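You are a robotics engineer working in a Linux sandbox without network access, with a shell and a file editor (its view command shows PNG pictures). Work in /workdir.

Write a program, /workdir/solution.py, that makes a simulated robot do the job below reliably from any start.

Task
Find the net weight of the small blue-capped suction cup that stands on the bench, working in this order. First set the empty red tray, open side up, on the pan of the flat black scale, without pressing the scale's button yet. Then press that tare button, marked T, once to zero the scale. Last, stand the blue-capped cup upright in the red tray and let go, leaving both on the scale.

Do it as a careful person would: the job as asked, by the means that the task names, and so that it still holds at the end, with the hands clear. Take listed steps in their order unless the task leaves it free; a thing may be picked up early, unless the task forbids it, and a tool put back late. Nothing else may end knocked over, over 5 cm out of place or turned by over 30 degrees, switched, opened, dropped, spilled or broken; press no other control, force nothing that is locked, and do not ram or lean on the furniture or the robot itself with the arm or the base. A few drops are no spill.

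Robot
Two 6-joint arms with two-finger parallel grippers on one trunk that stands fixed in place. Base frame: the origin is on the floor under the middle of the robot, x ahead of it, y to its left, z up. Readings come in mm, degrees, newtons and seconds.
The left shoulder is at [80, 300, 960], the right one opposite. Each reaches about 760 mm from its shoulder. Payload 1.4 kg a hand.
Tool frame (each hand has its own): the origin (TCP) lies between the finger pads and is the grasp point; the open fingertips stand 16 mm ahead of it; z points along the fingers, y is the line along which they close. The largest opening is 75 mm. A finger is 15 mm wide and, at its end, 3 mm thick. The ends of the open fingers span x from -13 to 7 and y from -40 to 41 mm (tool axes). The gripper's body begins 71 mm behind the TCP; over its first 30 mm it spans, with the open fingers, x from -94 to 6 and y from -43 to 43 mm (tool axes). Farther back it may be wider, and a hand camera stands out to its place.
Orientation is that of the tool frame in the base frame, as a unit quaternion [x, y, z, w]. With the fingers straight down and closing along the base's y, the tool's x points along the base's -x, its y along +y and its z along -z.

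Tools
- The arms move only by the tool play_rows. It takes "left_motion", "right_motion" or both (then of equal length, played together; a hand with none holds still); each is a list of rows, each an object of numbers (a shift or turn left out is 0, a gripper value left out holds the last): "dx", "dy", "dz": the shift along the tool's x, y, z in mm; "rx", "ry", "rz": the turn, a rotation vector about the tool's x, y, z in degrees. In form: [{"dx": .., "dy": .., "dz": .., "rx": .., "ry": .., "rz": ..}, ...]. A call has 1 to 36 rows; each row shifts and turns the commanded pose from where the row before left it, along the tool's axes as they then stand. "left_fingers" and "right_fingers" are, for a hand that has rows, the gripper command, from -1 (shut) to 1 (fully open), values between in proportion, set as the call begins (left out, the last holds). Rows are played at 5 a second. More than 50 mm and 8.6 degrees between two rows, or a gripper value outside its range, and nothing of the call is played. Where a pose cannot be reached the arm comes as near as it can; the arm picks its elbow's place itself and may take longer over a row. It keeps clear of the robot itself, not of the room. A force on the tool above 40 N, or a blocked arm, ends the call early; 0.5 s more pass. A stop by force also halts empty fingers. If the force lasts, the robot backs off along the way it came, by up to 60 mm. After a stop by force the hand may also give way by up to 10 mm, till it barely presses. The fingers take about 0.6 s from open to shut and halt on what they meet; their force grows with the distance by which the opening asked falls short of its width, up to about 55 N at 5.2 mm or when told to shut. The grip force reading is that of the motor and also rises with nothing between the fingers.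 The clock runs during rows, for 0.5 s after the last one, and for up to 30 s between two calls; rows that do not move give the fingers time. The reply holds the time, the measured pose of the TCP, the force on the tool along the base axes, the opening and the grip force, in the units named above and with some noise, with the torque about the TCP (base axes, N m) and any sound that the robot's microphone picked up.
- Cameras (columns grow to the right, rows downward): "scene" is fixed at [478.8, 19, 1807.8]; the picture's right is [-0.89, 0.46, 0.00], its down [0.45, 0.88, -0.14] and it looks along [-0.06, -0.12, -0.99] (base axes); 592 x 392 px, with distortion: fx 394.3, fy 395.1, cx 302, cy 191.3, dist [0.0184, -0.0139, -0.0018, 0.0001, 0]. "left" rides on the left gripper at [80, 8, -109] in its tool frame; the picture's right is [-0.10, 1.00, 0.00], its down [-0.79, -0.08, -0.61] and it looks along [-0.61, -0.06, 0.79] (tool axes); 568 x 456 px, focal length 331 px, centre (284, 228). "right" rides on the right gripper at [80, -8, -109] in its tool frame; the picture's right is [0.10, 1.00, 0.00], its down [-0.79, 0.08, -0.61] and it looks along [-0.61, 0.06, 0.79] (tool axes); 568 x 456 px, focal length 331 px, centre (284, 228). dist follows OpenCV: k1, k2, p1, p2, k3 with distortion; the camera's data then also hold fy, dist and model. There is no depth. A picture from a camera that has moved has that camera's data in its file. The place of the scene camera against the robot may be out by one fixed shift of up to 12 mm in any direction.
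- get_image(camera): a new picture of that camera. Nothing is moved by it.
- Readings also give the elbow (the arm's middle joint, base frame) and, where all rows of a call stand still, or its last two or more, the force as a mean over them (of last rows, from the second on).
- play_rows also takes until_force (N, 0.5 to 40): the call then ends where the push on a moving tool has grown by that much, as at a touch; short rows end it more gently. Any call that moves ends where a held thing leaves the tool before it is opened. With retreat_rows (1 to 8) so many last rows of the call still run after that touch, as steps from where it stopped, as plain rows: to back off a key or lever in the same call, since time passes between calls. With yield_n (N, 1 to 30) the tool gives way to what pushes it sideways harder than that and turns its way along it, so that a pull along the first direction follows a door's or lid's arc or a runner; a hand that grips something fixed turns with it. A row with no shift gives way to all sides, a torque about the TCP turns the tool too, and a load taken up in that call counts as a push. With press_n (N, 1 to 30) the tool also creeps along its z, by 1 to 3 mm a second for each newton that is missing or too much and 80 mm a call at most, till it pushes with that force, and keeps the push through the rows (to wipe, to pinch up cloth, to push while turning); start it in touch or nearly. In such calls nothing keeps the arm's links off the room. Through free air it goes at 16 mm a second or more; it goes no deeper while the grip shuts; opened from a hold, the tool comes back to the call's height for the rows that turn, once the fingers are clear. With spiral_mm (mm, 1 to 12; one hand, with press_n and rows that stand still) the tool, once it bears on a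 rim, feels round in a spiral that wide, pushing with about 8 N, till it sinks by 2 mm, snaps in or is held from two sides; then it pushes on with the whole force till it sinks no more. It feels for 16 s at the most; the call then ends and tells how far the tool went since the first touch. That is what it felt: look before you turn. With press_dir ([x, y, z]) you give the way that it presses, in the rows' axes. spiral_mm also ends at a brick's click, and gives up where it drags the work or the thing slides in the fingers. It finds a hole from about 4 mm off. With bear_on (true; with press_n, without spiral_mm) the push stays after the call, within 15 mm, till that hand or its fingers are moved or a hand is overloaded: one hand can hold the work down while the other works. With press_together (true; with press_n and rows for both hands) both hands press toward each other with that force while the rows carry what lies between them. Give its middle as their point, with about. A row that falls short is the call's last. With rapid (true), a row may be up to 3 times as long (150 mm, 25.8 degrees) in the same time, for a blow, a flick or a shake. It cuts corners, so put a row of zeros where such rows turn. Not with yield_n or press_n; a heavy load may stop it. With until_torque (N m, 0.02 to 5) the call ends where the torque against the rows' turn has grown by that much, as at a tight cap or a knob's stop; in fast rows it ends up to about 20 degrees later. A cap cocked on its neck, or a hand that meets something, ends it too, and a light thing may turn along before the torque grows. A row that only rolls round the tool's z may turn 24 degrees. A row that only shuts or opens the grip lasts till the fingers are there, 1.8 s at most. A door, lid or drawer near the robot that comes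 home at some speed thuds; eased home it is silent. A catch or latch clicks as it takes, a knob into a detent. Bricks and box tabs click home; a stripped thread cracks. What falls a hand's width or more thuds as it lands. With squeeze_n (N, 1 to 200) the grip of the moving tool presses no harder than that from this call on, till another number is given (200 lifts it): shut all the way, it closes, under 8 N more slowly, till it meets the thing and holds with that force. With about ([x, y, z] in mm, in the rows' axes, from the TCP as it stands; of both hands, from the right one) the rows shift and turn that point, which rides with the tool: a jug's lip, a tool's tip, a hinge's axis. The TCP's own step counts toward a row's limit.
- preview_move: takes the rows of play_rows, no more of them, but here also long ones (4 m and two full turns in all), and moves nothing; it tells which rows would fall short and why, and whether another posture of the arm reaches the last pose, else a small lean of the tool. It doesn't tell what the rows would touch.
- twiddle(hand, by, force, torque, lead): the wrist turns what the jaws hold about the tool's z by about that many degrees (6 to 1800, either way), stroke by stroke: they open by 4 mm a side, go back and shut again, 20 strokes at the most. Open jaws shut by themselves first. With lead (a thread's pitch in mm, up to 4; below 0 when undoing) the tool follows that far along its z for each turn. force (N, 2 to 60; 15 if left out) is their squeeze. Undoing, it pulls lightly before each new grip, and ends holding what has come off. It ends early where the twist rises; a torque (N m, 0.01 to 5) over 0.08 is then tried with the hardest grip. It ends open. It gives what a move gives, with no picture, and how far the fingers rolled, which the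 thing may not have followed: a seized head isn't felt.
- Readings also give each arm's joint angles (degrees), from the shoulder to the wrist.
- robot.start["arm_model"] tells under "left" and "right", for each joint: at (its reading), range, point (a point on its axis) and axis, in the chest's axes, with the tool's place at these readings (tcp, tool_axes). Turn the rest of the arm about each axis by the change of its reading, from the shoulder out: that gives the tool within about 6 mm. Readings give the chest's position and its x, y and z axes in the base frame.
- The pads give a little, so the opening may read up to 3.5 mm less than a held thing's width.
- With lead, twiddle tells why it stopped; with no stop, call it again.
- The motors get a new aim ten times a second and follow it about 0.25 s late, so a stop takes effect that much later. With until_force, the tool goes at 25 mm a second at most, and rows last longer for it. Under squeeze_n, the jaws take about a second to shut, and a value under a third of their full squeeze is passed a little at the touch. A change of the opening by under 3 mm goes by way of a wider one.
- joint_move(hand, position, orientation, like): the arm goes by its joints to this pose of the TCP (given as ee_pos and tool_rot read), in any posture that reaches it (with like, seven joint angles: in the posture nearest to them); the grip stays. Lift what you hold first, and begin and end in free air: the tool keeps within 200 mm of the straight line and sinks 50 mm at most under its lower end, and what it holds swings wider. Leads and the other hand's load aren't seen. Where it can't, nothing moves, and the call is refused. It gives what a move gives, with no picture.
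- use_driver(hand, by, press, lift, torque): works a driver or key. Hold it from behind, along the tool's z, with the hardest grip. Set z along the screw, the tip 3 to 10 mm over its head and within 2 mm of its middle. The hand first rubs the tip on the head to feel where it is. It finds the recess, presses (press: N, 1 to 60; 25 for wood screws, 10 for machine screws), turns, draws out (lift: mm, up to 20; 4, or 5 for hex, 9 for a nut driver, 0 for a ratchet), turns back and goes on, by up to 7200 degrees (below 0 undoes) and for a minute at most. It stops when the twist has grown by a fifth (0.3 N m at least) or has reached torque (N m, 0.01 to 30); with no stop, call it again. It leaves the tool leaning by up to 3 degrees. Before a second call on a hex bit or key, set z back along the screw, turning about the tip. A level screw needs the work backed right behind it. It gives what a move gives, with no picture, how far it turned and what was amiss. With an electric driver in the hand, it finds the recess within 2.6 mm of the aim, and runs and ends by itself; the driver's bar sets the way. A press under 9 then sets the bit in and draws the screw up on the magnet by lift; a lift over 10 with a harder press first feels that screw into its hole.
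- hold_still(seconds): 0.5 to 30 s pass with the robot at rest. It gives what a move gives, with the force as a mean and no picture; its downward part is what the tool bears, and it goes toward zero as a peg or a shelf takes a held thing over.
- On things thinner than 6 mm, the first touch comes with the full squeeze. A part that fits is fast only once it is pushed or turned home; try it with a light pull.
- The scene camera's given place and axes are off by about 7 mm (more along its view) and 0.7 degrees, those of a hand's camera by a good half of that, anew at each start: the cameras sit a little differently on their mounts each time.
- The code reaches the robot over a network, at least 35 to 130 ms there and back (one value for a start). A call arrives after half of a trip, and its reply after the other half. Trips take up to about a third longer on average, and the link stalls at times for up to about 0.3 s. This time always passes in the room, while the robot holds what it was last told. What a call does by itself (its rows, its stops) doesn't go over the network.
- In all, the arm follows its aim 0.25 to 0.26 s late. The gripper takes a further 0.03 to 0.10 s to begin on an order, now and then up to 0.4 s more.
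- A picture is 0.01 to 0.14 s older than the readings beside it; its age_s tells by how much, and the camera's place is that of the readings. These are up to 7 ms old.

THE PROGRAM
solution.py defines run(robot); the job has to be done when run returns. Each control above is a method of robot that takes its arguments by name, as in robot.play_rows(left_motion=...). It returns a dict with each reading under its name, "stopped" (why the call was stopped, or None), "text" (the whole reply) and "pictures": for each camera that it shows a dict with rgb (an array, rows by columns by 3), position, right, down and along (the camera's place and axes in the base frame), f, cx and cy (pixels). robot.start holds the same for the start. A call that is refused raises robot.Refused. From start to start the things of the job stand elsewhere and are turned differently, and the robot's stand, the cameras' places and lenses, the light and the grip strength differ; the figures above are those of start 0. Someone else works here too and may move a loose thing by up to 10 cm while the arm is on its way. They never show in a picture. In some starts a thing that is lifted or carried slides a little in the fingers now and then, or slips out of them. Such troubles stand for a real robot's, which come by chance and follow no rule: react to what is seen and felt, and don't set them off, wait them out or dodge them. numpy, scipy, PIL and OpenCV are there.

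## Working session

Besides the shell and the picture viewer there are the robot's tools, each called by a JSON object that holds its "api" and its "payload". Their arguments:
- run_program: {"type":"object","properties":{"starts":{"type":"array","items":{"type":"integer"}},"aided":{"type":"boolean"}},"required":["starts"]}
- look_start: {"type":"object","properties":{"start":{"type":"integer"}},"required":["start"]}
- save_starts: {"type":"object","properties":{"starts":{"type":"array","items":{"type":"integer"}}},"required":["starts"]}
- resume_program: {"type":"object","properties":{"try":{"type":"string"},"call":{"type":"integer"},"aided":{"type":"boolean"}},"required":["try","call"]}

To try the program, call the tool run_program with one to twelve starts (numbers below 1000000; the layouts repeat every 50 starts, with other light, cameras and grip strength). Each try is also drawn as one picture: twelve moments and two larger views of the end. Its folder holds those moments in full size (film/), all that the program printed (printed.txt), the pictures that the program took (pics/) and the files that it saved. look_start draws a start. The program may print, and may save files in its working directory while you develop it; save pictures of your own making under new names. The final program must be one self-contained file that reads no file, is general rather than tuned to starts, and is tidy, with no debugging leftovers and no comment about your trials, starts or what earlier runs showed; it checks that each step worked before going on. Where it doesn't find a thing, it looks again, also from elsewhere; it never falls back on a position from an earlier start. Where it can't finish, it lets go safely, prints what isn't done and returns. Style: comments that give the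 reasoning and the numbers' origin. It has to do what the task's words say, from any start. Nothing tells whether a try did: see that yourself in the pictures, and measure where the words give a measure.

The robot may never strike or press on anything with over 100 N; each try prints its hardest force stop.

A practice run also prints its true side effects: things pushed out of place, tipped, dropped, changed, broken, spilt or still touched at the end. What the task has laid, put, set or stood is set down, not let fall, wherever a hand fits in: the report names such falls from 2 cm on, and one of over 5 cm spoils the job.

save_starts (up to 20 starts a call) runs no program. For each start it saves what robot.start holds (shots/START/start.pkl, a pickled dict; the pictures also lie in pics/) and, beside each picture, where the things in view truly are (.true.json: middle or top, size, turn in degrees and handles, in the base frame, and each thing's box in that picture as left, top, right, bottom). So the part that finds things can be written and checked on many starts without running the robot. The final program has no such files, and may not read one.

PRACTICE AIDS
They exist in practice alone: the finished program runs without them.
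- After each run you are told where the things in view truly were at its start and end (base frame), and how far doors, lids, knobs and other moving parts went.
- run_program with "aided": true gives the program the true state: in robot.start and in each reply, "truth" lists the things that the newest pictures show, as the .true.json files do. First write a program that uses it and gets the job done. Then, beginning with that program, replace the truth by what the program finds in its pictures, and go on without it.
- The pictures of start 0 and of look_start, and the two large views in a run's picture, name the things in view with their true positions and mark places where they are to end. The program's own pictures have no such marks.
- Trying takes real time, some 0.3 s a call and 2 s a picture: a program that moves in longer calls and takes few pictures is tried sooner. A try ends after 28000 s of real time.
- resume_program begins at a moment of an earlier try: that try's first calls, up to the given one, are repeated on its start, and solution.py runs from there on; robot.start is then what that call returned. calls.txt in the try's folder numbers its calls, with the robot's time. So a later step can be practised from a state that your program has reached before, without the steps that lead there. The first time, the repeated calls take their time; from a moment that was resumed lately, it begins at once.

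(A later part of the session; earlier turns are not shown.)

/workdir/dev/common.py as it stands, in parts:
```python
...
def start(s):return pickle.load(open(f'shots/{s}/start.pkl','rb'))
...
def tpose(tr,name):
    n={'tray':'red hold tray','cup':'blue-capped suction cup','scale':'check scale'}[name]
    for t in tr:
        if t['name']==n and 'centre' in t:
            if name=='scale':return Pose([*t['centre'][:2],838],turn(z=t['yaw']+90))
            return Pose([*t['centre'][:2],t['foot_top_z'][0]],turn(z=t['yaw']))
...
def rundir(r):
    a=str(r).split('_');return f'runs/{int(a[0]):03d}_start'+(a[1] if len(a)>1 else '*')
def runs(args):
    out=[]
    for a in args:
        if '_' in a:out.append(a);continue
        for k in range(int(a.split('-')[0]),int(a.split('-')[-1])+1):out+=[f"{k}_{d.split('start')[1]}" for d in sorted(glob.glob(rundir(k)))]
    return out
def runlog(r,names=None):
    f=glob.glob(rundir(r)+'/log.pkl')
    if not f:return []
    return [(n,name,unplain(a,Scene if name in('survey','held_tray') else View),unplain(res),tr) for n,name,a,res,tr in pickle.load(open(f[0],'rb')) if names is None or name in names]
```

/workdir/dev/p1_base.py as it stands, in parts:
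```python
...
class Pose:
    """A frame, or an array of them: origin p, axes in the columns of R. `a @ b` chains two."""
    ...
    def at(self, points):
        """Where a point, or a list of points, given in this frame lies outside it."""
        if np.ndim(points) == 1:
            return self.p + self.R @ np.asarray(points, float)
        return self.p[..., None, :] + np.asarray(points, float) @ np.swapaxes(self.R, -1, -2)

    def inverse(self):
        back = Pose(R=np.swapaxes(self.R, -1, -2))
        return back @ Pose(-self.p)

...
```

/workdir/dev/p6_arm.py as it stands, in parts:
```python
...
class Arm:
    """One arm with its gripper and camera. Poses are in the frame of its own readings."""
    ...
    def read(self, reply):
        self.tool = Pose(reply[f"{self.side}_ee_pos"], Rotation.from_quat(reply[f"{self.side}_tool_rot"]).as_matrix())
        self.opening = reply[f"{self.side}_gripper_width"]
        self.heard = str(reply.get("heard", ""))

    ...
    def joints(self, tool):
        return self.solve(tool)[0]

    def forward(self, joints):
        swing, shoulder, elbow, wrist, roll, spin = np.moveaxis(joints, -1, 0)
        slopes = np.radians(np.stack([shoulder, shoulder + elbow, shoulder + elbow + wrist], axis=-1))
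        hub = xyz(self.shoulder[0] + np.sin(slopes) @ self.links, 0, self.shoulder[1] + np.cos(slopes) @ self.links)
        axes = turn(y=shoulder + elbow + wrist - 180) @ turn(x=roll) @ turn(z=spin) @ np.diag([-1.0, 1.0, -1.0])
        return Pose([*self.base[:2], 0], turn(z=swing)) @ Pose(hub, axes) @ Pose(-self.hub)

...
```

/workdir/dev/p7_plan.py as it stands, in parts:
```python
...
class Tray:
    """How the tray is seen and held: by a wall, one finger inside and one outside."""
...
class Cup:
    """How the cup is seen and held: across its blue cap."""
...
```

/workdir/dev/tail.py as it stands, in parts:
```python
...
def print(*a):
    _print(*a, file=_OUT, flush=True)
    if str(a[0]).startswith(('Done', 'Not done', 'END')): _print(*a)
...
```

```bash
cd /workdir; cut -c1-210 runs/008_start18/dev.txt | sed 's/  */ /g'
```

```text
 [1] t3.2 l to [ 203.6 504.9 1000. ] yaw27.5 tilt10.0 err[-2.1 -1.1 -1.5] F[2.3, 4.6, 2.7] w75.0 lw56
 [2] t6.8 r to [ 203.4 -504.7 1000. ] yaw-27.5 tilt10.0 err[ 0.2 1.7 -1. ] F[1.1, 1.0, -0.6] w75.0 lw56
SURVEY [3] t6.8 scale [ 512.3 -217.9 838. ] yaw0.4 tilt0.0 (1.53) tray [606.9 81.6 820. ] yaw160.3 tilt0.0 cup [426.4 215.5 820. ] yaw0.0 tilt0.0 shift None TRUE tray[585.0, 95.0]z820.0 y160.0 t0 cup[408.0, 2
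 [4] t9.9 r to [ 203.4 -504.7 1000. ] yaw-13.8 tilt30.0 err[-0.4 -0.3 -0.4] F[1.3, -2.0, 1.2] w75.0 lw101
 [6] t13.1 r to [ 406.4 -248.5 940. ] yaw0.4 tilt15.0 err[-0.2 3.4 1.3] F[-1.8, -0.1, 0.1] w75.0 lw128
 [7] close_scale: [ 495.1 -197.8 837. ] yaw-1.2 tilt0.9 d[-17.2 20.1 -1. ] 0.1s TRUE tray[585.0, 95.0]z820.0 y160.0 t0 cup[408.0, 226.0]z820.0 y105.0 t0 scale[491.0, -200.0]z820.0 y-90.0 t0
 calib right [ 0.7 -0.5 -1.6] offset [-15. 24.2 -2.1] reach 351 cam [ 81.4 -3.2 -109.2] [1.31, 1.18]
 calib right [ 0.7 -0.5 -1.6] offset [-4.3 5.8 -2.2] reach 351 cam [ 81.4 -3.2 -109.2] [1.31, 1.18]
 [8] t16.3 r to [ 203.4 -504.7 1000. ] yaw-27.5 tilt10.0 err[ 0.8 -0.8 0.1] F[2.8, -3.1, 2.6] w75.0 lw56
SURVEY [9] t16.3 scale [ 498.3 -201.7 838. ] yaw0.4 tilt0.0 (1.53) tray [592.9 97.7 820. ] yaw160.3 tilt0.0 cup [412.4 231.7 820. ] yaw0.0 tilt0.0 shift [-14. 16.2 -0. ] TRUE tray[585.0, 95.0]z820.0 y160.0
PLAN tray right grip [ 0. 96.5 24. ] yaw180.0 tilt40.7 end [ 519.3 -201.5 838. ] yaw-179.6 tilt0.0 1.6s
 [10] t24.1 r to [482.8 21.1 940. ] yaw-21.4 tilt40.4 err[-1.6 0.8 0.3] F[-1.4, -1.4, -0.3] w75.0 lw44
 [11] close_tray: [587.7 100. 825.5] yaw159.4 tilt2.1 d[0. 2.3 6.8] 0.1s TRUE tray[585.0, 95.0]z820.0 y160.0 t0 cup[408.0, 226.0]z820.0 y105.0 t0 scale[491.0, -200.0]z820.0 y-90.0 t0
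 calib right [ 1.4 -1.6 -0.9] offset [-5.2 4.5 2.2] reach 530 cam [ 81.4 -3.2 -109.2] [1.33, 1.18]
 [12] t26.5 r to [553.6 8.9 881. ] yaw-20.7 tilt40.5 err[-0.2 2.7 3.8] F[2.9, 3.0, 1.3] w75.0 lw30
 [13] fingers 42.0 -> 41.6 f0.1 at [553.6 11.2 884.1]
 [14] close_tray: [589.5 96.8 826.1] yaw159.4 tilt2.1 d[ 1.7 -3.2 0.6] 0.0s TRUE tray[585.0, 95.0]z820.0 y160.0 t0 cup[408.0, 226.0]z820.0 y105.0 t0 scale[491.0, -200.0]z820.0 y-90.0 t0
 [15] t30.2 r to [555.3 5.7 846.7] yaw-20.7 tilt40.6 err[-1.1 -0.3 0.7] F[0.2, 1.1, 1.3] w41.6 lw40
 [16] close_tray: [590.8 94.7 825.9] yaw158.6 tilt2.0 d[ 1.3 -2.1 -0.2] 0.0s TRUE tray[585.0, 95.0]z820.0 y160.0 t0 cup[408.0, 226.0]z820.0 y105.0 t0 scale[491.0, -200.0]z820.0 y-90.0 t0
 [17] fingers 0 -> 2.7 f49.4 at [554. 5.6 846.8]
 [18] t34.3 r to [554. 5.6 864.8] yaw-20.6 tilt40.6 err[ -5.5 -4.1 -11.1] F[-1.4, -0.5, -3.1] w2.7 lw36
 [19] t35.7 r to [554. 5.6 864.8] yaw-20.6 tilt40.6 err[-7.5 -4.2 -3.7] F[-5.7, -5.4, -3.1] w2.7 lw36
 [20] close_tray: [582.2 93.4 837.1] yaw159.4 tilt1.3 d[2.9 1.3 0. ] 0.0s TRUE tray[579.0, 91.0]z825.0 y160.0 t2 cup[408.0, 226.0]z820.0 y105.0 t0 scale[491.0, -200.0]z820.0 y-90.0 t0
 grip change [ 1.7 2.2 -0.2] [-0.1 -0.2 0.3] believed tray [587.5 92.5 831.2] yaw160.3 tilt2.4 reach 572 TRUE tray[579.0, 91.0]z825.0 y160.0 t2 cup[408.0, 226.0]z820.0 y105.0 t0 scale[491.0, -200.0]z820.0 
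 !! 21 [] stopped in row 11 (right hand): the held thing left the tool; the commanded pose is now the measured one
 [21] t38.7 r to [ 513.4 -295.5 882. ] yaw0.1 tilt42.4 err[ 26.3 165.8 8.5] F[-2.8, -1.6, -0.2] w0.0 lw178
Looking again: stopped in row 11 (right hand): the held thing left the tool; the commanded pose is now the measured one.
 [22] t40.2 r to [ 539.7 -129.7 940. ] yaw-11.3 tilt43.0 err[-1. -0.1 -4.2] F[0.1, -1.1, -3.5] w0.0 lw107
 [23] fingers 75.0 -> 74.7 f0.0 at [ 539. -129.8 937.2]
 [24] t46.2 r to [ 203.4 -504.7 1000. ] yaw-27.5 tilt10.0 err[ 3.3 -0.2 4. ] F[1.3, -0.7, 0.7] w74.7 lw56
SURVEY [25] t46.2 scale [ 498.3 -201.6 838. ] yaw0.3 tilt0.0 (1.55) tray [575.7 37.6 820. ] yaw164.2 tilt0.0 cup [412.7 231.5 820. ] yaw0.0 tilt0.0 shift [-14. 16.2 -0. ] TRUE tray[568.0, 36.0]z820.0 y164.
PLAN tray right grip [ 0. 96.5 24. ] yaw180.0 tilt26.2 end [ 519.3 -201.5 838. ] yaw-179.7 tilt0.0 1.4s
 [26] t53.4 r to [494.2 -54.7 944.9] yaw-16.6 tilt27.0 err[-1.3 2.6 -2.5] F[-9.6, -5.4, -3.3] w74.7 lw51
 [27] close_tray: [570.8 40.7 824.7] yaw163.4 tilt1.7 d[-1. -1. -1.7] 0.0s TRUE tray[568.0, 36.0]z820.0 y164.0 t0 cup[408.0, 226.0]z820.0 y105.0 t0 scale[491.0, -200.0]z820.0 y-90.0 t0
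 calib right [ 1.2 -1.2 -0.9] offset [-5.6 4.4 1.6] reach 499 cam [ 81.4 -3.2 -109.2] [1.33, 1.18]
 [28] t55.4 r to [543. -52.4 880.9] yaw-16.7 tilt26.6 err[-1. 1.4 -2.6] F[-7.4, -3.7, 0.0] w74.7 lw35
 [29] fingers 42.0 -> 41.4 f0.1 at [542.2 -51. 878.5]
 [30] close_tray: [572.4 37. 824.9] yaw163.2 tilt1.7 d[ 1.6 -3.7 0.2] 0.0s TRUE tray[568.0, 36.0]z820.0 y164.0 t0 cup[408.0, 226.0]z820.0 y105.0 t0 scale[491.0, -200.0]z820.0 y-90.0 t0
 [31] t59.1 r to [544.4 -56.1 845.9] yaw-16.8 tilt26.7 err[-0.1 0.4 0.6] F[-2.6, -0.9, 1.7] w41.4 lw46
 [32] close_tray: [571.1 36.6 825.2] yaw163.4 tilt1.8 d[-1.4 -0.3 0.3] 0.0s TRUE tray[568.0, 36.0]z820.0 y164.0 t0 cup[408.0, 226.0]z820.0 y105.0 t0 scale[491.0, -200.0]z820.0 y-90.0 t0
 [33] fingers 0 -> 2.6 f49.5 at [543.7 -56.3 843.6]
 [34] t63.1 r to [543.7 -56.3 861.6] yaw-16.4 tilt26.4 err[-2.7 -1.2 -5.4] F[-2.9, -1.1, -2.6] w2.6 lw41
 [35] t64.3 r to [543.7 -56.3 861.6] yaw-16.4 tilt26.4 err[-2.1 -0.5 -7.3] F[-3.0, -0.2, -2.0] w2.6 lw41
 [36] t65.5 r to [543.7 -56.3 861.6] yaw-16.4 tilt26.4 err[-4.6 -1.9 -3.5] F[-3.7, -2.6, -2.7] w2.6 lw41
 [37] close_tray: [566.4 38.1 829.7] yaw163.2 tilt1.0 d[ 0.8 3.2 -5.6] 0.0s TRUE tray[564.0, 36.0]z820.0 y164.0 t1 cup[408.0, 226.0]z820.0 y105.0 t0 scale[491.0, -200.0]z820.0 y-90.0 t0
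 grip change [-1.3 3.2 5.7] [ 0. -0.6 0.5] believed tray [571.7 36.3 825.2] yaw164.1 tilt1.2 reach 537 TRUE tray[564.0, 36.0]z820.0 y164.0 t1 cup[408.0, 226.0]z820.0 y105.0 t0 scale[491.0, -200.0]z820.0 
 [38] t69.3 r to [ 515.8 -296.4 887.2] yaw0.1 tilt27.1 err[-0.5 -3.9 -2.6] F[0.8, 0.0, -2.3] w2.4 lw106
 [39] close_tray: [ 517.7 -200.7 847.5] yaw178.4 tilt2.9 d[ 2.2 -0.1 -7.5] 0.0s TRUE tray[515.0, -201.0]z837.0 y180.0 t3 cup[408.0, 226.0]z820.0 y105.0 t0 scale[491.0, -200.0]z820.0 y-90.0 t0
 grip change [-0.6 0.9 4.6] [-1.6 -1.7 0.9] believed tray [ 520.8 -206.1 844. ] yaw179.3 tilt3.0 reach 455 TRUE tray[515.0, -201.0]z837.0 y180.0 t3 cup[408.0, 226.0]z820.0 y105.0 t0 scale[491.0, -200.0]z8
 held tray [0.6 5.4 0. ] -0.5687706563270467
 [41] t71.0 r to [ 515.8 -302.7 881.9] yaw0.8 tilt26.1 err[ 0.2 -1.8 2.3] F[-5.4, 1.3, -3.0] w2.4 lw99
 [42] t72.4 r to [ 515.8 -302.7 872.9] yaw0.8 tilt26.1 err[ 1. -0.8 3. ] F[-1.4, 0.2, 0.4] w2.4 lw102 touch
 [43] fingers 38.0 -> 38.4 f0.1 at [ 517.9 -301. 876.7]
 [44] t75.8 r to [ 517.9 -301. 940. ] yaw1.2 tilt27.3 err[-1.1 -0.6 -4.5] F[-0.5, 0.9, -3.7] w38.4 lw76
 [45] fingers 75.0 -> 75.3 f0.0 at [ 516.6 -301. 937.3]
 [46] t80.8 r to [ 203.4 -504.7 1000. ] yaw-27.5 tilt10.0 err[1.1 0.6 0.8] F[4.6, -2.0, 2.3] w75.3 lw56
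SURVEY [47] t80.8 scale [ 495.7 -202.2 838. ] yaw0.4 tilt0.0 (1.62) tray [ 521.2 -202.2 838. ] yaw-0.1 tilt0.0 cup [412.7 231.5 820. ] yaw0.0 tilt0.0 shift [-14. 16.2 -0. ] TRUE tray[515.0, -203.0]z838.0 y
 [48] t84.8 r to [ 383.3 -229.7 940. ] yaw-0.4 tilt16.0 err[-2.8 3.5 -4.7] F[-2.6, -1.4, -0.8] w75.3 lw137
 [49] close_scale: [ 495. -197.7 837.2] yaw-0.9 tilt1.4 d[ 3.9 0.8 -4.7] 0.1s TRUE tray[515.0, -203.0]z838.0 y-179.0 t0 cup[408.0, 226.0]z820.0 y105.0 t0 scale[491.0, -200.0]z820.0 y-90.0 t0
 calib right [ 1.1 -0.9 -1.4] offset [-1.3 5.5 -2.7] reach 329 cam [ 81.4 -3.2 -109.2] [1.33, 1.18]
 [49] read_display: 160 0.0s TRUE tray[515.0, -203.0]z838.0 y-179.0 t0 cup[408.0, 226.0]z820.0 y105.0 t0 scale[491.0, -200.0]z820.0 y-90.0 t0
 [50] fingers 0 -> 0.3 f11.1 at [ 380.5 -226.6 935.2]
 [51] t92.3 r to [ 406.7 -252.3 884.3] yaw-0.9 tilt15.7 err[-0. 0. -0.] F[-1.7, 0.3, 2.4] w0.3 lw162
 [52] close_scale: [ 494.5 -200.2 838.3] yaw-1.2 tilt1.4 d[-0.5 -2.5 1.1] 0.1s TRUE tray[515.0, -203.0]z838.0 y-179.0 t0 cup[408.0, 226.0]z820.0 y105.0 t0 scale[491.0, -200.0]z820.0 y-90.0 t0
 [53] t93.6 r to [ 406.3 -254.1 867.7] yaw-1.2 tilt15.5 err[-0.7 0.2 -1.4] F[0.3, 0.6, 1.3] w0.3 lw169
 [54] close_scale: [ 494.4 -200.2 838.4] yaw-1.2 tilt1.2 d[-0. -0. 0.] 0.1s TRUE tray[515.0, -203.0]z838.0 y-179.0 t0 cup[408.0, 226.0]z820.0 y105.0 t0 scale[491.0, -200.0]z820.0 y-90.0 t0
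 [55] t95.0 r to [ 406.2 -253.8 863.9] yaw-1.2 tilt15.6 err[-0.2 -0.5 0. ] F[0.3, 0.7, 0.5] w0.3 lw171
 !! 56 ['heard: click'] None
 [56] t96.8 r to [ 406.5 -253.3 837.9] yaw-1.2 tilt15.6 err[-0.2 -1.6 16.1] F[-1.2, 0.9, 14.0] w0.3 lw181 touch
 heard click
 [57] t98.6 r to [ 406. -254.3 885.8] yaw-1.2 tilt15.6 err[-0.8 2.8 -2.3] F[-2.9, -0.7, -2.7] w0.3 lw161 touch
 [58] t100.4 r to [ 380.5 -226.2 935.3] yaw0.4 tilt14.9 err[-1.2 0.7 -1.3] F[1.1, -0.7, -2.3] w0.3 lw136
 [59] close_scale: [ 494.7 -197.9 837.9] yaw-1.1 tilt1.5 d[ 0.3 2.3 -0.5] 0.1s TRUE tray[515.0, -203.0]z838.0 y-179.0 t0 cup[408.0, 226.0]z820.0 y105.0 t0 scale[491.0, -200.0]z820.0 y-90.0 t0
 [59] read_display: 0 0.0s TRUE tray[515.0, -203.0]z838.0 y-179.0 t0 cup[408.0, 226.0]z820.0 y105.0 t0 scale[491.0, -200.0]z820.0 y-90.0 t0
 [60] fingers 75.0 -> 75.0 f0.0 at [ 379.1 -225.2 935.4]
 [61] t105.4 r to [ 203.4 -504.7 1000. ] yaw-27.5 tilt10.0 err[ 3.5 -1.1 3. ] F[3.7, -1.9, 3.0] w75.0 lw56
SURVEY [62] t105.4 scale [ 495.7 -202.2 838. ] yaw0.4 tilt0.0 (1.64) tray [ 521.1 -202.2 838. ] yaw-0.0 tilt0.0 cup [412.7 231.5 820. ] yaw0.0 tilt0.0 shift [-14. 16.2 -0. ] TRUE tray[515.0, -203.0]z838.0 
PLAN cup left grip [ 0. 0. 23.] yaw-15.0 tilt20.0 end [440. -50. 820.] yaw-30.0 tilt0.0 1.1s
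 [63] t109.5 l to [ 203.6 504.9 1000. ] yaw13.8 tilt30.0 err[-1.7 -0.2 -1.2] F[2.1, 4.4, 1.0] w75.0 lw101
 [65] t115.0 l to [414. -85.5 973.9] yaw-47.5 tilt25.0 err[-2.4 1.1 -0.6] F[-9.3, 11.6, -4.2] w75.0 lw4
 [66] close_tray: [ 518. -202.4 840.8] yaw2.7 tilt1.1 d[-3.1 -0.2 2.8] 0.0s TRUE tray[515.0, -203.0]z838.0 y-179.0 t0 cup[408.0, 226.0]z820.0 y105.0 t0 scale[491.0, -200.0]z820.0 y-90.0 t0
 calib left [ 1.1 -0.1 2.7] offset [ -2. -12.7 2.3] reach 521 cam [ 73.8 -8.8 -110.3] [1.19, 1.33]
 [67] t118.2 l to [372.2 229.2 948.7] yaw-12.3 tilt20.1 err[-2.6 0.3 -3.6] F[5.6, -1.9, -0.2] w75.0 lw150
 [68] close_cup: [412.1 228.6 819.4] yaw2.7 tilt1.8 d[ 3.6 4.5 -3.3] 0.0s TRUE tray[515.0, -203.0]z838.0 y-179.0 t0 cup[408.0, 226.0]z820.0 y105.0 t0
 [69] t120.2 l to [411.4 228.5 877.4] yaw-12.3 tilt21.8 err[-3.7 -1. -4.1] F[-3.8, 0.3, 0.7] w75.0 lw181
 [70] fingers 62.0 -> 62.2 f0.1 at [407.6 227.3 873.1]
 [71] close_cup: [410.8 225.4 820. ] yaw2.7 tilt2.6 d[-1.3 -3.2 0.6] 0.0s TRUE tray[515.0, -203.0]z838.0 y-179.0 t0 cup[408.0, 226.0]z820.0 y105.0 t0 scale[491.0, -200.0]z820.0 y-90.0 t0
 [72] t123.7 l to [409.8 225.4 843. ] yaw-12.3 tilt22.5 err[-2.6 -0.3 -3.1] F[2.0, 0.7, 0.9] w62.2 lw176
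 [73] t124.9 l to [409.8 225.4 843. ] yaw-12.3 tilt22.5 err[-3.2 0.3 -3.5] F[1.9, -0.5, -1.6] w62.2 lw176
 [74] t126.1 l to [409.8 225.4 843. ] yaw-12.3 tilt22.5 err[-3. -0.5 -3.2] F[5.9, -1.2, -1.4] w62.2 lw176
 [75] t127.3 l to [409.8 225.4 843. ] yaw-12.3 tilt22.5 err[-2.4 0.5 -2.9] F[0.8, -1.3, -1.6] w62.2 lw176
 [76] close_cup: [411.5 224.4 820. ] yaw2.7 tilt3.3 d[ 0.7 -0.9 0. ] 0.0s TRUE tray[515.0, -203.0]z838.0 y-179.0 t0 cup[408.0, 226.0]z820.0 y105.0 t0 scale[491.0, -200.0]z820.0 y-90.0 t0
 [77] fingers 0 -> 27.5 f21.3 at [408.6 225.6 842.7]
 [78] t132.4 l to [408.6 225.6 860.7] yaw-12.2 tilt22.5 err[-2.7 0.3 -2.3] F[0.6, 0.2, -1.9] w27.5 lw183
 [79] close_cup: [407.4 225.2 836.2] yaw2.7 tilt1.9 d[ 0.8 -0.7 0.8] 0.0s TRUE tray[515.0, -203.0]z838.0 y-179.0 t0 cup[405.0, 227.0]z835.0 y105.0 t1 scale[491.0, -200.0]z820.0 y-90.0 t0
 grip change [-0.8 0.7 -0.8] [-0. 0. -0.] believed cup [412.4 236.4 833.7] yaw-0.0 tilt1.9 reach 354 TRUE tray[515.0, -203.0]z838.0 y-179.0 t0 cup[405.0, 227.0]z835.0 y105.0 t1 scale[491.0, -200.0]z820.0 y-
 [80] t136.7 l to [429.7 -57. 862.5] yaw-42.3 tilt20.1 err[-0.1 0.1 -0.8] F[-1.1, 0.5, -1.1] w27.5 lw36
 [81] close_cup: [429.8 -57.4 840. ] yaw-26.9 tilt0.6 d[-0.3 0.4 0.5] 0.0s TRUE tray[515.0, -203.0]z838.0 y-179.0 t0 cup[431.0, -53.0]z836.0 y75.0 t3 scale[491.0, -200.0]z820.0 y-90.0 t0
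 grip change [ 0.5 -0.2 -0.5] [-0. 0. -0.] believed cup [440. -50.4 837.4] yaw-29.6 tilt0.6 reach 514 TRUE tray[515.0, -203.0]z838.0 y-179.0 t0 cup[431.0, -53.0]z836.0 y75.0 t3 scale[491.0, -200.0]z820.0 y-
 [82] t138.2 l to [430. -57.4 852. ] yaw-42.3 tilt20.1 err[-1. 0.7 -1.2] F[0.1, 0.7, 1.0] w27.5 lw39
 [83] t139.4 l to [430. -57.4 843. ] yaw-42.3 tilt20.1 err[ 0.6 -1.9 2.2] F[3.7, -2.7, 3.4] w27.5 lw41 touch
 [84] fingers 52.0 -> 51.9 f0.0 at [431. -59.2 845.7]
 [85] t143.5 l to [431. -59.2 940. ] yaw-42.3 tilt20.5 err[-0.5 1. -0.7] F[2.0, -1.4, 1.0] w51.9 lw7
 [86] fingers 75.0 -> 74.7 f0.0 at [430.9 -57.8 939.1]
 [87] t150.3 l to [ 203.6 504.9 1000. ] yaw27.5 tilt10.0 err[-3.4 -3.6 -0.7] F[3.1, 2.9, 1.9] w74.7 lw56
SURVEY [88] t150.3 scale [ 495.8 -202.6 838. ] yaw0.1 tilt0.0 (1.64) tray [ 521.2 -202.2 838. ] yaw-0.1 tilt0.0 cup [437.8 -53.9 820. ] yaw0.0 tilt0.0 shift [-14. 16.2 -0. ] TRUE tray[515.0, -203.0]z838.0 
PLAN cup right grip [ 0. 0. 23.] yaw45.0 tilt20.0 end [ 521.2 -202.2 842. ] yaw-30.1 tilt0.0 1.1s
 [89] t156.6 r to [407.3 -76.5 943.7] yaw43.6 tilt21.2 err[-2.6 4.3 0.7] F[-1.7, -0.5, -0.5] w75.0 lw97
 [90] close_cup: [432.7 -48.7 822.6] yaw-1.3 tilt3.9 d[-2. -1.1 4.7] 0.0s TRUE tray[515.0, -203.0]z838.0 y-179.0 t0 cup[432.0, -56.0]z820.0 y75.0 t0 scale[491.0, -200.0]z820.0 y-90.0 t0
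 [91] t158.5 r to [432. -50.1 880.6] yaw43.7 tilt23.7 err[-0. 3.3 1.2] F[-1.4, -0.1, 1.5] w75.0 lw105
 [92] fingers 62.0 -> 62.3 f0.0 at [432. -46.8 881.7]
 [93] close_cup: [431.7 -51. 823.1] yaw-1.3 tilt4.2 d[-1. -2.2 0.5] 0.0s TRUE tray[515.0, -203.0]z838.0 y-179.0 t0 cup[432.0, -56.0]z820.0 y75.0 t0 scale[491.0, -200.0]z820.0 y-90.0 t0
 [94] t163.0 r to [430.8 -52.4 846. ] yaw43.7 tilt24.1 err[0.5 0.9 0.9] F[0.7, 0.1, 2.2] w62.3 lw121
 [95] close_cup: [432.3 -53.7 823.1] yaw-1.3 tilt4.7 d[ 0.6 -2.7 -0. ] 0.0s TRUE tray[515.0, -203.0]z838.0 y-179.0 t0 cup[432.0, -56.0]z820.0 y75.0 t0 scale[491.0, -200.0]z820.0 y-90.0 t0
 [96] fingers 0 -> 27.0 f23.0 at [431.5 -52.2 844.8]
 [97] t168.3 r to [431.5 -52.2 862.8] yaw43.7 tilt24.0 err[-2. -1.5 -5.8] F[-0.1, 0.2, -2.8] w27.0 lw115
 [98] t169.5 r to [431.5 -52.2 862.8] yaw43.7 tilt24.0 err[ 0.3 1.4 -4.4] F[4.8, 2.8, -0.2] w27.0 lw115
 [99] close_cup: [433.2 -48.4 834.3] yaw-0.9 tilt4.1 d[ 0.3 1.1 -1.1] 0.0s TRUE tray[515.0, -203.0]z838.0 y-179.0 t0 cup[431.0, -54.0]z833.0 y76.0 t0 scale[491.0, -200.0]z820.0 y-90.0 t0
 grip change [-0.2 -1. 1.2] [ 0. -0. 0.] believed cup [437.2 -52.8 837. ] yaw0.5 tilt3.0 reach 448 TRUE tray[515.0, -203.0]z838.0 y-179.0 t0 cup[431.0, -54.0]z833.0 y76.0 t0 scale[491.0, -200.0]z820.0 y-90
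 [100] t173.1 r to [ 518.1 -197.9 881.5] yaw13.6 tilt21.0 err[0.9 1. 6.1] F[-3.7, -0.6, 0.5] w26.9 lw76
 [101] close_cup: [ 517.6 -196. 858.7] yaw-31.5 tilt2.2 d[-2.8 -0.4 -4.8] 0.0s TRUE tray[515.0, -203.0]z838.0 y-179.0 t0 cup[517.0, -196.0]z856.0 y47.0 t1 scale[491.0, -200.0]z820.0 y-90.0 t0
 grip change [2.2 2. 4.7] [-0. 0. -0.] believed cup [ 519.8 -201.7 861.4] yaw-30.1 tilt1.0 reach 470 TRUE tray[515.0, -203.0]z838.0 y-179.0 t0 cup[517.0, -196.0]z856.0 y47.0 t1 scale[491.0, -200.0]z820.0 y
 [102] t174.6 r to [ 521. -197.2 876.2] yaw13.6 tilt21.0 err[4.1 0.6 7. ] F[-5.1, -0.4, -1.0] w26.9 lw75
 [103] t176.0 r to [ 521. -197.2 876.2] yaw13.6 tilt21.0 err[-0.2 0. -1.2] F[0.5, -0.5, 1.1] w26.9 lw75
 [104] t177.2 r to [ 521. -197.2 867.2] yaw13.6 tilt21.0 err[-0.3 1.2 5.8] F[3.9, 0.7, 3.4] w26.9 lw78 touch
 [105] fingers 52.0 -> 51.8 f0.0 at [ 521.1 -195.7 873.7]
 [106] t181.1 r to [ 521.1 -195.7 940. ] yaw13.6 tilt21.2 err[-0.3 -0.9 -5.3] F[-0.3, -0.1, -2.4] w51.8 lw48
 [107] fingers 75.0 -> 75.0 f0.0 at [ 520.8 -196.6 935. ]
 [108] t186.4 r to [ 203.4 -504.7 1000. ] yaw-27.5 tilt10.0 err[1.2 1.2 0.7] F[3.0, -2.4, 2.0] w75.0 lw56
SURVEY [109] t186.4 scale [ 495.8 -202.7 838. ] yaw-0.1 tilt0.0 (1.63) tray [ 522.2 -202. 838. ] yaw-0.1 tilt0.0 cup [ 525.9 -198.2 842. ] yaw0.0 tilt0.0 shift [-14. 16.2 -0. ] TRUE tray[516.0, -202.0]z8
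 [110] t190.7 r to [ 387.2 -227.5 940. ] yaw-1.4 tilt15.7 err[-3.5 3.1 -4.2] F[-4.5, -1.8, -1.5] w75.0 lw135
 [111] close_scale: [ 494.6 -197.6 837.4] yaw-1.0 tilt1.4 d[-0.3 0.6 0.3] 0.1s TRUE tray[516.0, -202.0]z838.0 y-180.0 t0 cup[519.0, -196.0]z842.0 y47.0 t0 scale[491.0, -200.0]z820.0 y-90.0 t0
 calib right [ 0.9 -1. -1. ] offset [-1.6 5.6 -2.6] reach 332 cam [ 81.4 -3.2 -109.2] [1.33, 1.2]
 [111] read_display: 16 0.0s TRUE tray[516.0, -202.0]z838.0 y-180.0 t0 cup[519.0, -196.0]z842.0 y47.0 t0 scale[491.0, -200.0]z820.0 y-90.0 t0
 [112] t194.2 r to [ 203.4 -504.7 1000. ] yaw-27.5 tilt10.0 err[ 1.1 2.8 -0.6] F[2.9, -3.9, 0.7] w75.0 lw56
Done. Net weight of the cup: 16 g.
END calls 112 time 194.2
```

```bash
cd /workdir; cat > dev/t8.py <<'E'
exec(open('dev/common.py').read())
import sys
class R: pass
def lever(arm,q,c):
    # dz/dq in m/rad of point c (tool frame)
    return (arm.forward(q+np.eye(6)*0.1).at(c)[:,2]-arm.forward(q).at(c)[2])/np.radians(0.1)/1000
for r in runs(sys.argv[1:]):
    s=int(r.split('_')[1]);rb=R();rb.start=start(s%50)
    J=pickle.load(open(glob.glob(rundir(r))[0]+'/joints.pkl','rb'))
    for side in('left','right'):
        arm=Arm(rb,side)
        U=[];L=[]
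        for j in J:
            if j['side']!=side or j['touch']:continue
            d=j['aims'][-1]-j['q']; mv=j['q']-j['q0']; last=j['aims'][-1]-j['aims'][max(0,len(j['aims'])-4)]
            sg=np.where((np.abs(mv)>0.4)&(np.sign(mv)==np.sign(last)),np.sign(mv),np.nan)
            (L if 1<j['w']<9 else U).append((d,sg,j))
        if len(U)<8:continue
        D=np.array([u[0] for u in U]);S=np.array([u[1] for u in U])
        p=np.array([np.median(D[S[:,k]>0,k]) for k in range(6)]);m=np.array([np.median(D[S[:,k]<0,k]) for k in range(6)])
        bias,sl=(p+m)/2,(p-m)/2
        res=np.nanstd(D-bias-sl*S,axis=0)
        print(r,side,len(U),'bias',bias,'slack',sl,'res',res)
        for d,sg,j in L:
            if np.isfinite(sg[1:5]).sum()>=2:print('     loaded n',j['n'],'extra',(d-bias-sl*sg)[1:5],'lever tcp',lever(arm,j['q'],[0,0,0])[1:5])
E
python3 dev/t8.py 8 2>&1 | grep -v Warn
```

```text
8_18 left 14 bias [ 0.04  0.03 -0.75  0.23  0.01 -0.13] slack [ 0.15  0.56  0.51  0.23  0.36 -0.04] res [0.13 0.35 0.45 0.38 0.3  0.17]
8_18 right 32 bias [-0.23 -0.2   0.19 -0.15  0.16 -0.02] slack [0.2  0.52 0.49 0.39 0.32 0.24] res [0.24 0.31 0.36 0.33 0.22 0.26]
     loaded n 18 extra [-0.22 -1.45  0.3    nan] lever tcp [-0.55 -0.34 -0.09 -0.04]
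     loaded n 19 extra [  nan -0.71 -1.68 -0.23] lever tcp [-0.55 -0.34 -0.09 -0.04]
     loaded n 34 extra [  nan  0.71 -1.06   nan] lever tcp [-0.52 -0.32 -0.07  0.  ]
     loaded n 35 extra [-0.68 -0.64  0.17 -0.42] lever tcp [-0.52 -0.32 -0.07  0.  ]
     loaded n 36 extra [  nan  0.04 -1.22   nan] lever tcp [-0.52 -0.32 -0.07  0.  ]
     loaded n 38 extra [-1.21  0.18   nan  0.66] lever tcp [-0.43 -0.3  -0.06  0.02]
     loaded n 41 extra [-0.6  -0.02 -0.68  1.13] lever tcp [-0.43 -0.3  -0.06  0.03]
8_19 left 15 bias [ 0.05  0.03  0.02 -0.12 -0.11  0.02] slack [0.19 0.55 0.3  0.37 0.17 0.27] res [0.11 0.12 0.27 0.22 0.2  0.15]
     loaded n 20 extra [  nan -0.56 -0.26   nan] lever tcp [-0.6  -0.37 -0.12 -0.  ]
     loaded n 28 extra [-0.05 -1.14 -0.56  1.49] lever tcp [-0.58 -0.36 -0.11  0.04]
8_19 right 32 bias [-0.01  0.07  0.16 -0.21  0.21  0.1 ] slack [0.2  0.37 0.36 0.23 0.4  0.13] res [0.16 0.27 0.24 0.24 0.22 0.14]
     loaded n 44 extra [  nan -0.12 -0.72   nan] lever tcp [-0.46 -0.29 -0.04 -0.  ]
     loaded n 45 extra [-1.12   nan -0.73  0.49] lever tcp [-0.46 -0.29 -0.05 -0.  ]
     loaded n 47 extra [-0.49  0.05 -0.56  0.92] lever tcp [-0.47 -0.29 -0.04  0.02]
     loaded n 50 extra [  nan  0.38 -0.7   1.42] lever tcp [-0.48 -0.29 -0.04  0.02]
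     loaded n 51 extra [  nan -0.56   nan  1.21] lever tcp [-0.47 -0.29 -0.04  0.02]
8_20 left 15 bias [-0.07  0.15 -0.07 -0.1  -0.12 -0.01] slack [0.15 0.6  0.45 0.44 0.23 0.23] res [0.11 0.25 0.25 0.19 0.13 0.1 ]
8_20 right 30 bias [-0.06 -0.12  0.1  -0.12  0.03  0.05] slack [0.24 0.4  0.18 0.35 0.31 0.18] res [0.21 0.24 0.35 0.27 0.12 0.2 ]
     loaded n 20 extra [  nan  0.17 -0.84   nan] lever tcp [-0.4  -0.28 -0.04 -0.  ]
     loaded n 21 extra [-1.09 -0.06 -1.02  0.59] lever tcp [-0.4  -0.28 -0.05 -0.  ]
     loaded n 22 extra [-0.84   nan -0.86  0.48] lever tcp [-0.4  -0.28 -0.05 -0.  ]
     loaded n 24 extra [-0.2  -0.56 -0.04  1.11] lever tcp [-0.48 -0.29 -0.04  0.02]
     loaded n 27 extra [-0.06 -0.26  0.03  1.38] lever tcp [-0.48 -0.28 -0.03  0.02]
     loaded n 28 extra [-0.21 -0.78   nan  1.28] lever tcp [-0.48 -0.28 -0.02  0.02]
8_21 left 13 bias [ 0.06 -0.07  0.1  -0.22 -0.01 -0.07] slack [0.24 0.52 0.46 0.43 0.29 0.29] res [0.09 0.46 0.8  0.49 0.16 0.08]
8_21 right 28 bias [-0.07 -0.2   0.4  -0.22  0.    0.1 ] slack [0.35 0.41 0.09 0.43 0.32 0.28] res [0.18 0.36 0.37 0.33 0.16 0.2 ]
     loaded n 19 extra [-0.74 -0.67 -0.39   nan] lever tcp [-0.42 -0.29 -0.05  0.02]
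     loaded n 23 extra [-0.28 -0.64 -0.31  1.07] lever tcp [-0.47 -0.3  -0.05  0.03]
     loaded n 26 extra [-0.23 -0.91   nan  1.22] lever tcp [-0.47 -0.29 -0.04  0.03]
8_22 left 15 bias [ 0.02  0.   -0.08  0.09  0.04  0.02] slack [0.13 0.58 0.5  0.41 0.26 0.22] res [0.1  0.31 0.47 0.31 0.2  0.13]
     loaded n 21 extra [-0.85 -0.07 -0.25   nan] lever tcp [-0.41 -0.26 -0.03  0.02]
     loaded n 24 extra [-0.56 -0.02 -1.29   nan] lever tcp [-0.5  -0.3  -0.05  0.01]
     loaded n 27 extra [-0.59 -0.29 -1.15  0.12] lever tcp [-0.5  -0.3  -0.05  0.  ]
8_22 right 15 bias [-0.06  0.09 -0.26  0.19  0.11 -0.03] slack [0.17 0.62 0.55 0.25 0.32 0.09] res [0.17 0.18 0.39 0.39 0.15 0.2 ]
8_23 left 15 bias [ 0.07  0.11  0.03 -0.04 -0.03 -0.17] slack [0.23 0.56 0.51 0.36 0.41 0.26] res [0.13 0.25 0.59 0.39 0.11 0.19]
     loaded n 20 extra [  nan  0.3  -1.09   nan] lever tcp [-0.55 -0.34 -0.09  0.04]
     loaded n 21 extra [-1.18 -1.04 -0.58   nan] lever tcp [-0.55 -0.34 -0.09  0.04]
     loaded n 24 extra [-1.18  0.88 -2.49   nan] lever tcp [-0.59 -0.36 -0.11  0.03]
     loaded n 27 extra [-1.25 -0.3  -1.27  0.17] lever tcp [-0.6  -0.37 -0.12  0.03]
8_23 right 24 bias [-0.03  0.06 -0.05  0.12 -0.08  0.07] slack [0.24 0.57 0.4  0.42 0.43 0.24] res [0.2  0.24 0.44 0.29 0.12 0.23]
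```

```bash
cd /workdir; cat > dev/t9.py <<'E'
exec(open('dev/common.py').read())
import sys
class R: pass
data=[]
for r in runs(sys.argv[1:]):
    s=int(r.split('_')[1]);rb=R();rb.start=start(s%50)
    J=pickle.load(open(glob.glob(rundir(r))[0]+'/joints.pkl','rb'))
    for side in('left','right'):
        data.append((Arm(rb,side),[j for j in J if j['side']==side and not j['touch'] and not 1<j['w']<9]))
def ev(gs,gb,gs_big,gb_big,s0=np.array([0.2,0.55,0.5,0.35,0.3,0.25])):
    E={'big':[],'mid':[],'small':[]}
    for arm,J in data:
        sl=s0.copy();b=np.zeros(6)
        for j in J:
            d=j['aims'][-1]-j['q'];mv=j['q']-j['q0']
            sg=np.clip((j['aims'][-1]-j['goal'])/j['slack'],-1,1) if j['w']>38 or j['w']<1 else np.sign(mv)
            miss=np.clip(d-b-sl*sg,-1,1)
            dist=np.linalg.norm(arm.forward(j['goal']).p-arm.forward(j['q0']).p)
            k='big' if dist>120 else 'mid' if dist>12 else 'small'
            E[k].append(np.linalg.norm(arm.forward(j['goal']-miss).p-arm.forward(j['goal']).p))
            a,c=(gs_big,gb_big) if k=='big' else (gs,gb)
            sl=np.clip(sl+a*miss*sg,0.05,1.5);b=b+c*miss
    return {k:(len(v),round(float(np.sqrt(np.mean(np.square(v)))),2)) for k,v in E.items()}
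for g in [(0,0,0,0),(.35,0,.35,0),(.15,.15,.15,.15),(.25,.25,.25,.25),(.35,.35,.35,.35),(.25,.25,0,0),(.35,.35,0,0),(.15,.3,0,.1),(.1,.2,0,.1),(.1,.4,0,.2),(0,.4,0,.2)]:print(g,ev(*g))
E
python3 dev/t9.py 8 2>&1 | grep -v Warn
python3 - <<'E'
import pickle,numpy as np
np.set_printoptions(suppress=True,precision=2,linewidth=200)
J=pickle.load(open('/workdir/runs/008_start18/joints.pkl','rb'))
for j in J:
    if 67<=j['n']<=78 or 97<=j['n']<=104:print(j['n'],'move',j['q']-j['q0'],'aim-q',j['aims'][-1]-j['q'],'miss',j['goal']-j['q'])
E
```

```text
(0, 0, 0, 0) {'big': (99, 2.71), 'mid': (98, 2.99), 'small': (51, 3.12)}
(0.35, 0, 0.35, 0) {'big': (99, 3.17), 'mid': (98, 3.31), 'small': (51, 2.93)}
(0.15, 0.15, 0.15, 0.15) {'big': (99, 2.66), 'mid': (98, 3.18), 'small': (51, 2.53)}
(0.25, 0.25, 0.25, 0.25) {'big': (99, 2.89), 'mid': (98, 3.34), 'small': (51, 2.47)}
(0.35, 0.35, 0.35, 0.35) {'big': (99, 3.13), 'mid': (98, 3.47), 'small': (51, 2.56)}
(0.25, 0.25, 0, 0) {'big': (99, 2.95), 'mid': (98, 3.16), 'small': (51, 2.55)}
(0.35, 0.35, 0, 0) {'big': (99, 3.15), 'mid': (98, 3.34), 'small': (51, 2.6)}
(0.15, 0.3, 0, 0.1) {'big': (99, 2.81), 'mid': (98, 3.06), 'small': (51, 2.5)}
(0.1, 0.2, 0, 0.1) {'big': (99, 2.67), 'mid': (98, 2.96), 'small': (51, 2.56)}
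(0.1, 0.4, 0, 0.2) {'big': (99, 2.82), 'mid': (98, 3.05), 'small': (51, 2.54)}
(0, 0.4, 0, 0.2) {'big': (99, 2.91), 'mid': (98, 3.07), 'small': (51, 2.82)}
67 move [ 33.88 -47.93  74.86 -22.08   1.92   0.57] aim-q [ 0.19 -0.48 -0.33  0.15  0.37 -0.17] miss [ 0.09  0.21 -1.    0.52 -0.14 -0.22]
69 move [  1.76  11.23   4.51 -17.18  -1.67  -1.26] aim-q [ 0.24  0.51 -0.44  0.13 -0.19 -0.43] miss [ 0.11 -0.11 -0.77  0.32  0.27 -0.38]
72 move [-0.66  2.98  4.87 -8.61  0.77  0.5 ] aim-q [ 0.05  0.3  -0.26 -0.04  0.13 -0.07] miss [ 0.22 -0.28 -0.31  0.04 -0.24 -0.25]
73 move [ 0.27 -0.04  0.14 -0.03 -0.42 -0.07] aim-q [ 0.05 -0.73 -0.5   0.13 -0.1  -0.28] miss [-0.04 -0.25 -0.45  0.07  0.18 -0.18]
74 move [-0.21 -0.11  0.11 -0.21  0.17 -0.06] aim-q [ 0.09 -0.7  -0.77  0.37  0.24 -0.28] miss [ 0.16 -0.14 -0.57  0.28  0.01 -0.12]
75 move [ 0.19  0.03 -0.12  0.09 -0.05 -0.07] aim-q [ 0.02 -0.79 -0.85  0.38  0.29 -0.26] miss [-0.03 -0.17 -0.44  0.19  0.07 -0.06]
78 move [-0.08 -1.86 -1.82  4.28  0.06 -0.04] aim-q [ 0.12 -0.82 -0.84  0.08  0.19 -0.19] miss [ 0.08 -0.14 -0.27 -0.18 -0.06  0.04]
97 move [-0.03 -0.51 -2.48  4.31  0.01 -0.04] aim-q [-0.22 -1.19 -0.32  0.2  -0.11  0.26] miss [ 0.03 -0.97  0.42 -0.77 -0.01  0.04]
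98 move [ 0.23 -0.49  0.75 -1.66 -0.15  0.23] aim-q [-0.23 -1.28  0.66 -0.53 -0.04  0.12] miss [-0.2  -0.48 -0.33  0.89  0.14 -0.19]
100 move [-20.74   4.76 -14.92  11.86  -3.5   -9.12] aim-q [-0.46  0.29  0.47 -0.54 -0.17 -0.23] miss [-0.11  0.95 -0.32  0.36  0.1   0.15]
102 move [-0.11  1.51 -1.43 -0.2   0.12  0.56] aim-q [-0.41  0.31 -0.14 -0.73  0.39 -0.13] miss [ 0.    0.4   0.74 -0.05 -0.02 -0.41]
103 move [-0.05  0.37  1.09 -0.42  0.13 -0.46] aim-q [-0.36  0.18  0.69 -0.34  0.08 -0.49] miss [ 0.05  0.03 -0.35  0.37 -0.16  0.05]
104 move [ 0.2   0.03  0.44 -0.59 -0.17 -0.04] aim-q [-0.19  0.66  1.34 -1.31 -0.3  -0.1 ] miss [-0.15  0.49  0.5  -0.82  0.01  0.09]
```

```bash
cd /workdir; cat > dev/t10.py <<'E'
exec(open('dev/common.py').read())
import sys
class R: pass
out=[]
for r in runs(sys.argv[1:]):
    s=int(r.split('_')[1]);rb=R();rb.start=start(s%50)
    arms={k:Arm(rb,k) for k in('left','right')}
    for n,name,a,res,tr in runlog(r,['close_tray','close_cup','close_scale']):
        if res is None or not tr:continue
        v=a[0];k=name[6:];P=tpose(tr,k)
        if P is None:continue
        t=[t for t in tr if t['name']=={'tray':'red hold tray','cup':'blue-capped suction cup','scale':'check scale'}[k]][0]
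        best=None
        for side,arm in arms.items():
            c=arm.camera;A=c.AXES*c.mirror*[[c.mirror[1]],[1],[1]]
            Rm=v.axes.T@np.linalg.inv(A).T;T=Pose(a[2],Rm);pl=T.inverse().at(v.position)*c.mirror
            e=np.abs(Rm@Rm.T-np.eye(3)).max()
            if best is None or e<best[0]:best=(e,side,T)
        _,side,T=best
        held=tuple(a[3]) in(Tray.held_doubt,Cup.held_doubt)
        out.append(dict(run=r,side=side,n=n,k=k,T=(T.p,T.R),seen=(res.p,res.R),true=(P.p,P.R),tilt=t.get('tilt',0),held=held,wide=a[3][0]>50,s=s))
pickle.dump(out,open('dev/obs.pkl','wb'));print(len(out))
import collections
print(collections.Counter((o['run'],o['side']) for o in out))
E
python3 dev/t10.py 6-8 2>&1 | grep -v Warn; grep -h "^ *\[.*\] t.* [lr] to" runs/008_start18/dev.txt | head -0
```

```text
508
Counter({('6_3', 'right'): 37, ('7_9', 'right'): 29, ('8_18', 'right'): 20, ('6_0', 'right'): 19, ('6_2', 'right'): 17, ('7_10', 'right'): 17, ('7_11', 'right'): 17, ('7_16', 'right'): 17, ('8_20', 'right'): 17, ('6_17', 'right'): 16, ('6_4', 'right'): 16, ('7_12', 'right'): 16, ('7_14', 'right'): 16, ('7_15', 'right'): 16, ('7_3', 'right'): 16, ('7_5', 'right'): 16, ('7_7', 'right'): 16, ('7_8', 'right'): 16, ('8_19', 'right'): 16, ('8_21', 'right'): 16, ('8_23', 'right'): 11, ('6_6', 'left'): 10, ('7_13', 'left'): 10, ('7_3', 'left'): 10, ('8_19', 'left'): 10, ('8_23', 'left'): 10, ('8_22', 'left'): 9, ('7_16', 'left'): 8, ('8_20', 'left'): 8, ('7_14', 'left'): 7, ('7_7', 'left'): 7, ('6_3', 'left'): 6, ('6_6', 'right'): 6, ('7_11', 'left'): 6, ('7_13', 'right'): 6, ('8_18', 'left'): 6, ('8_21', 'left'): 6, ('8_22', 'right'): 6})
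```

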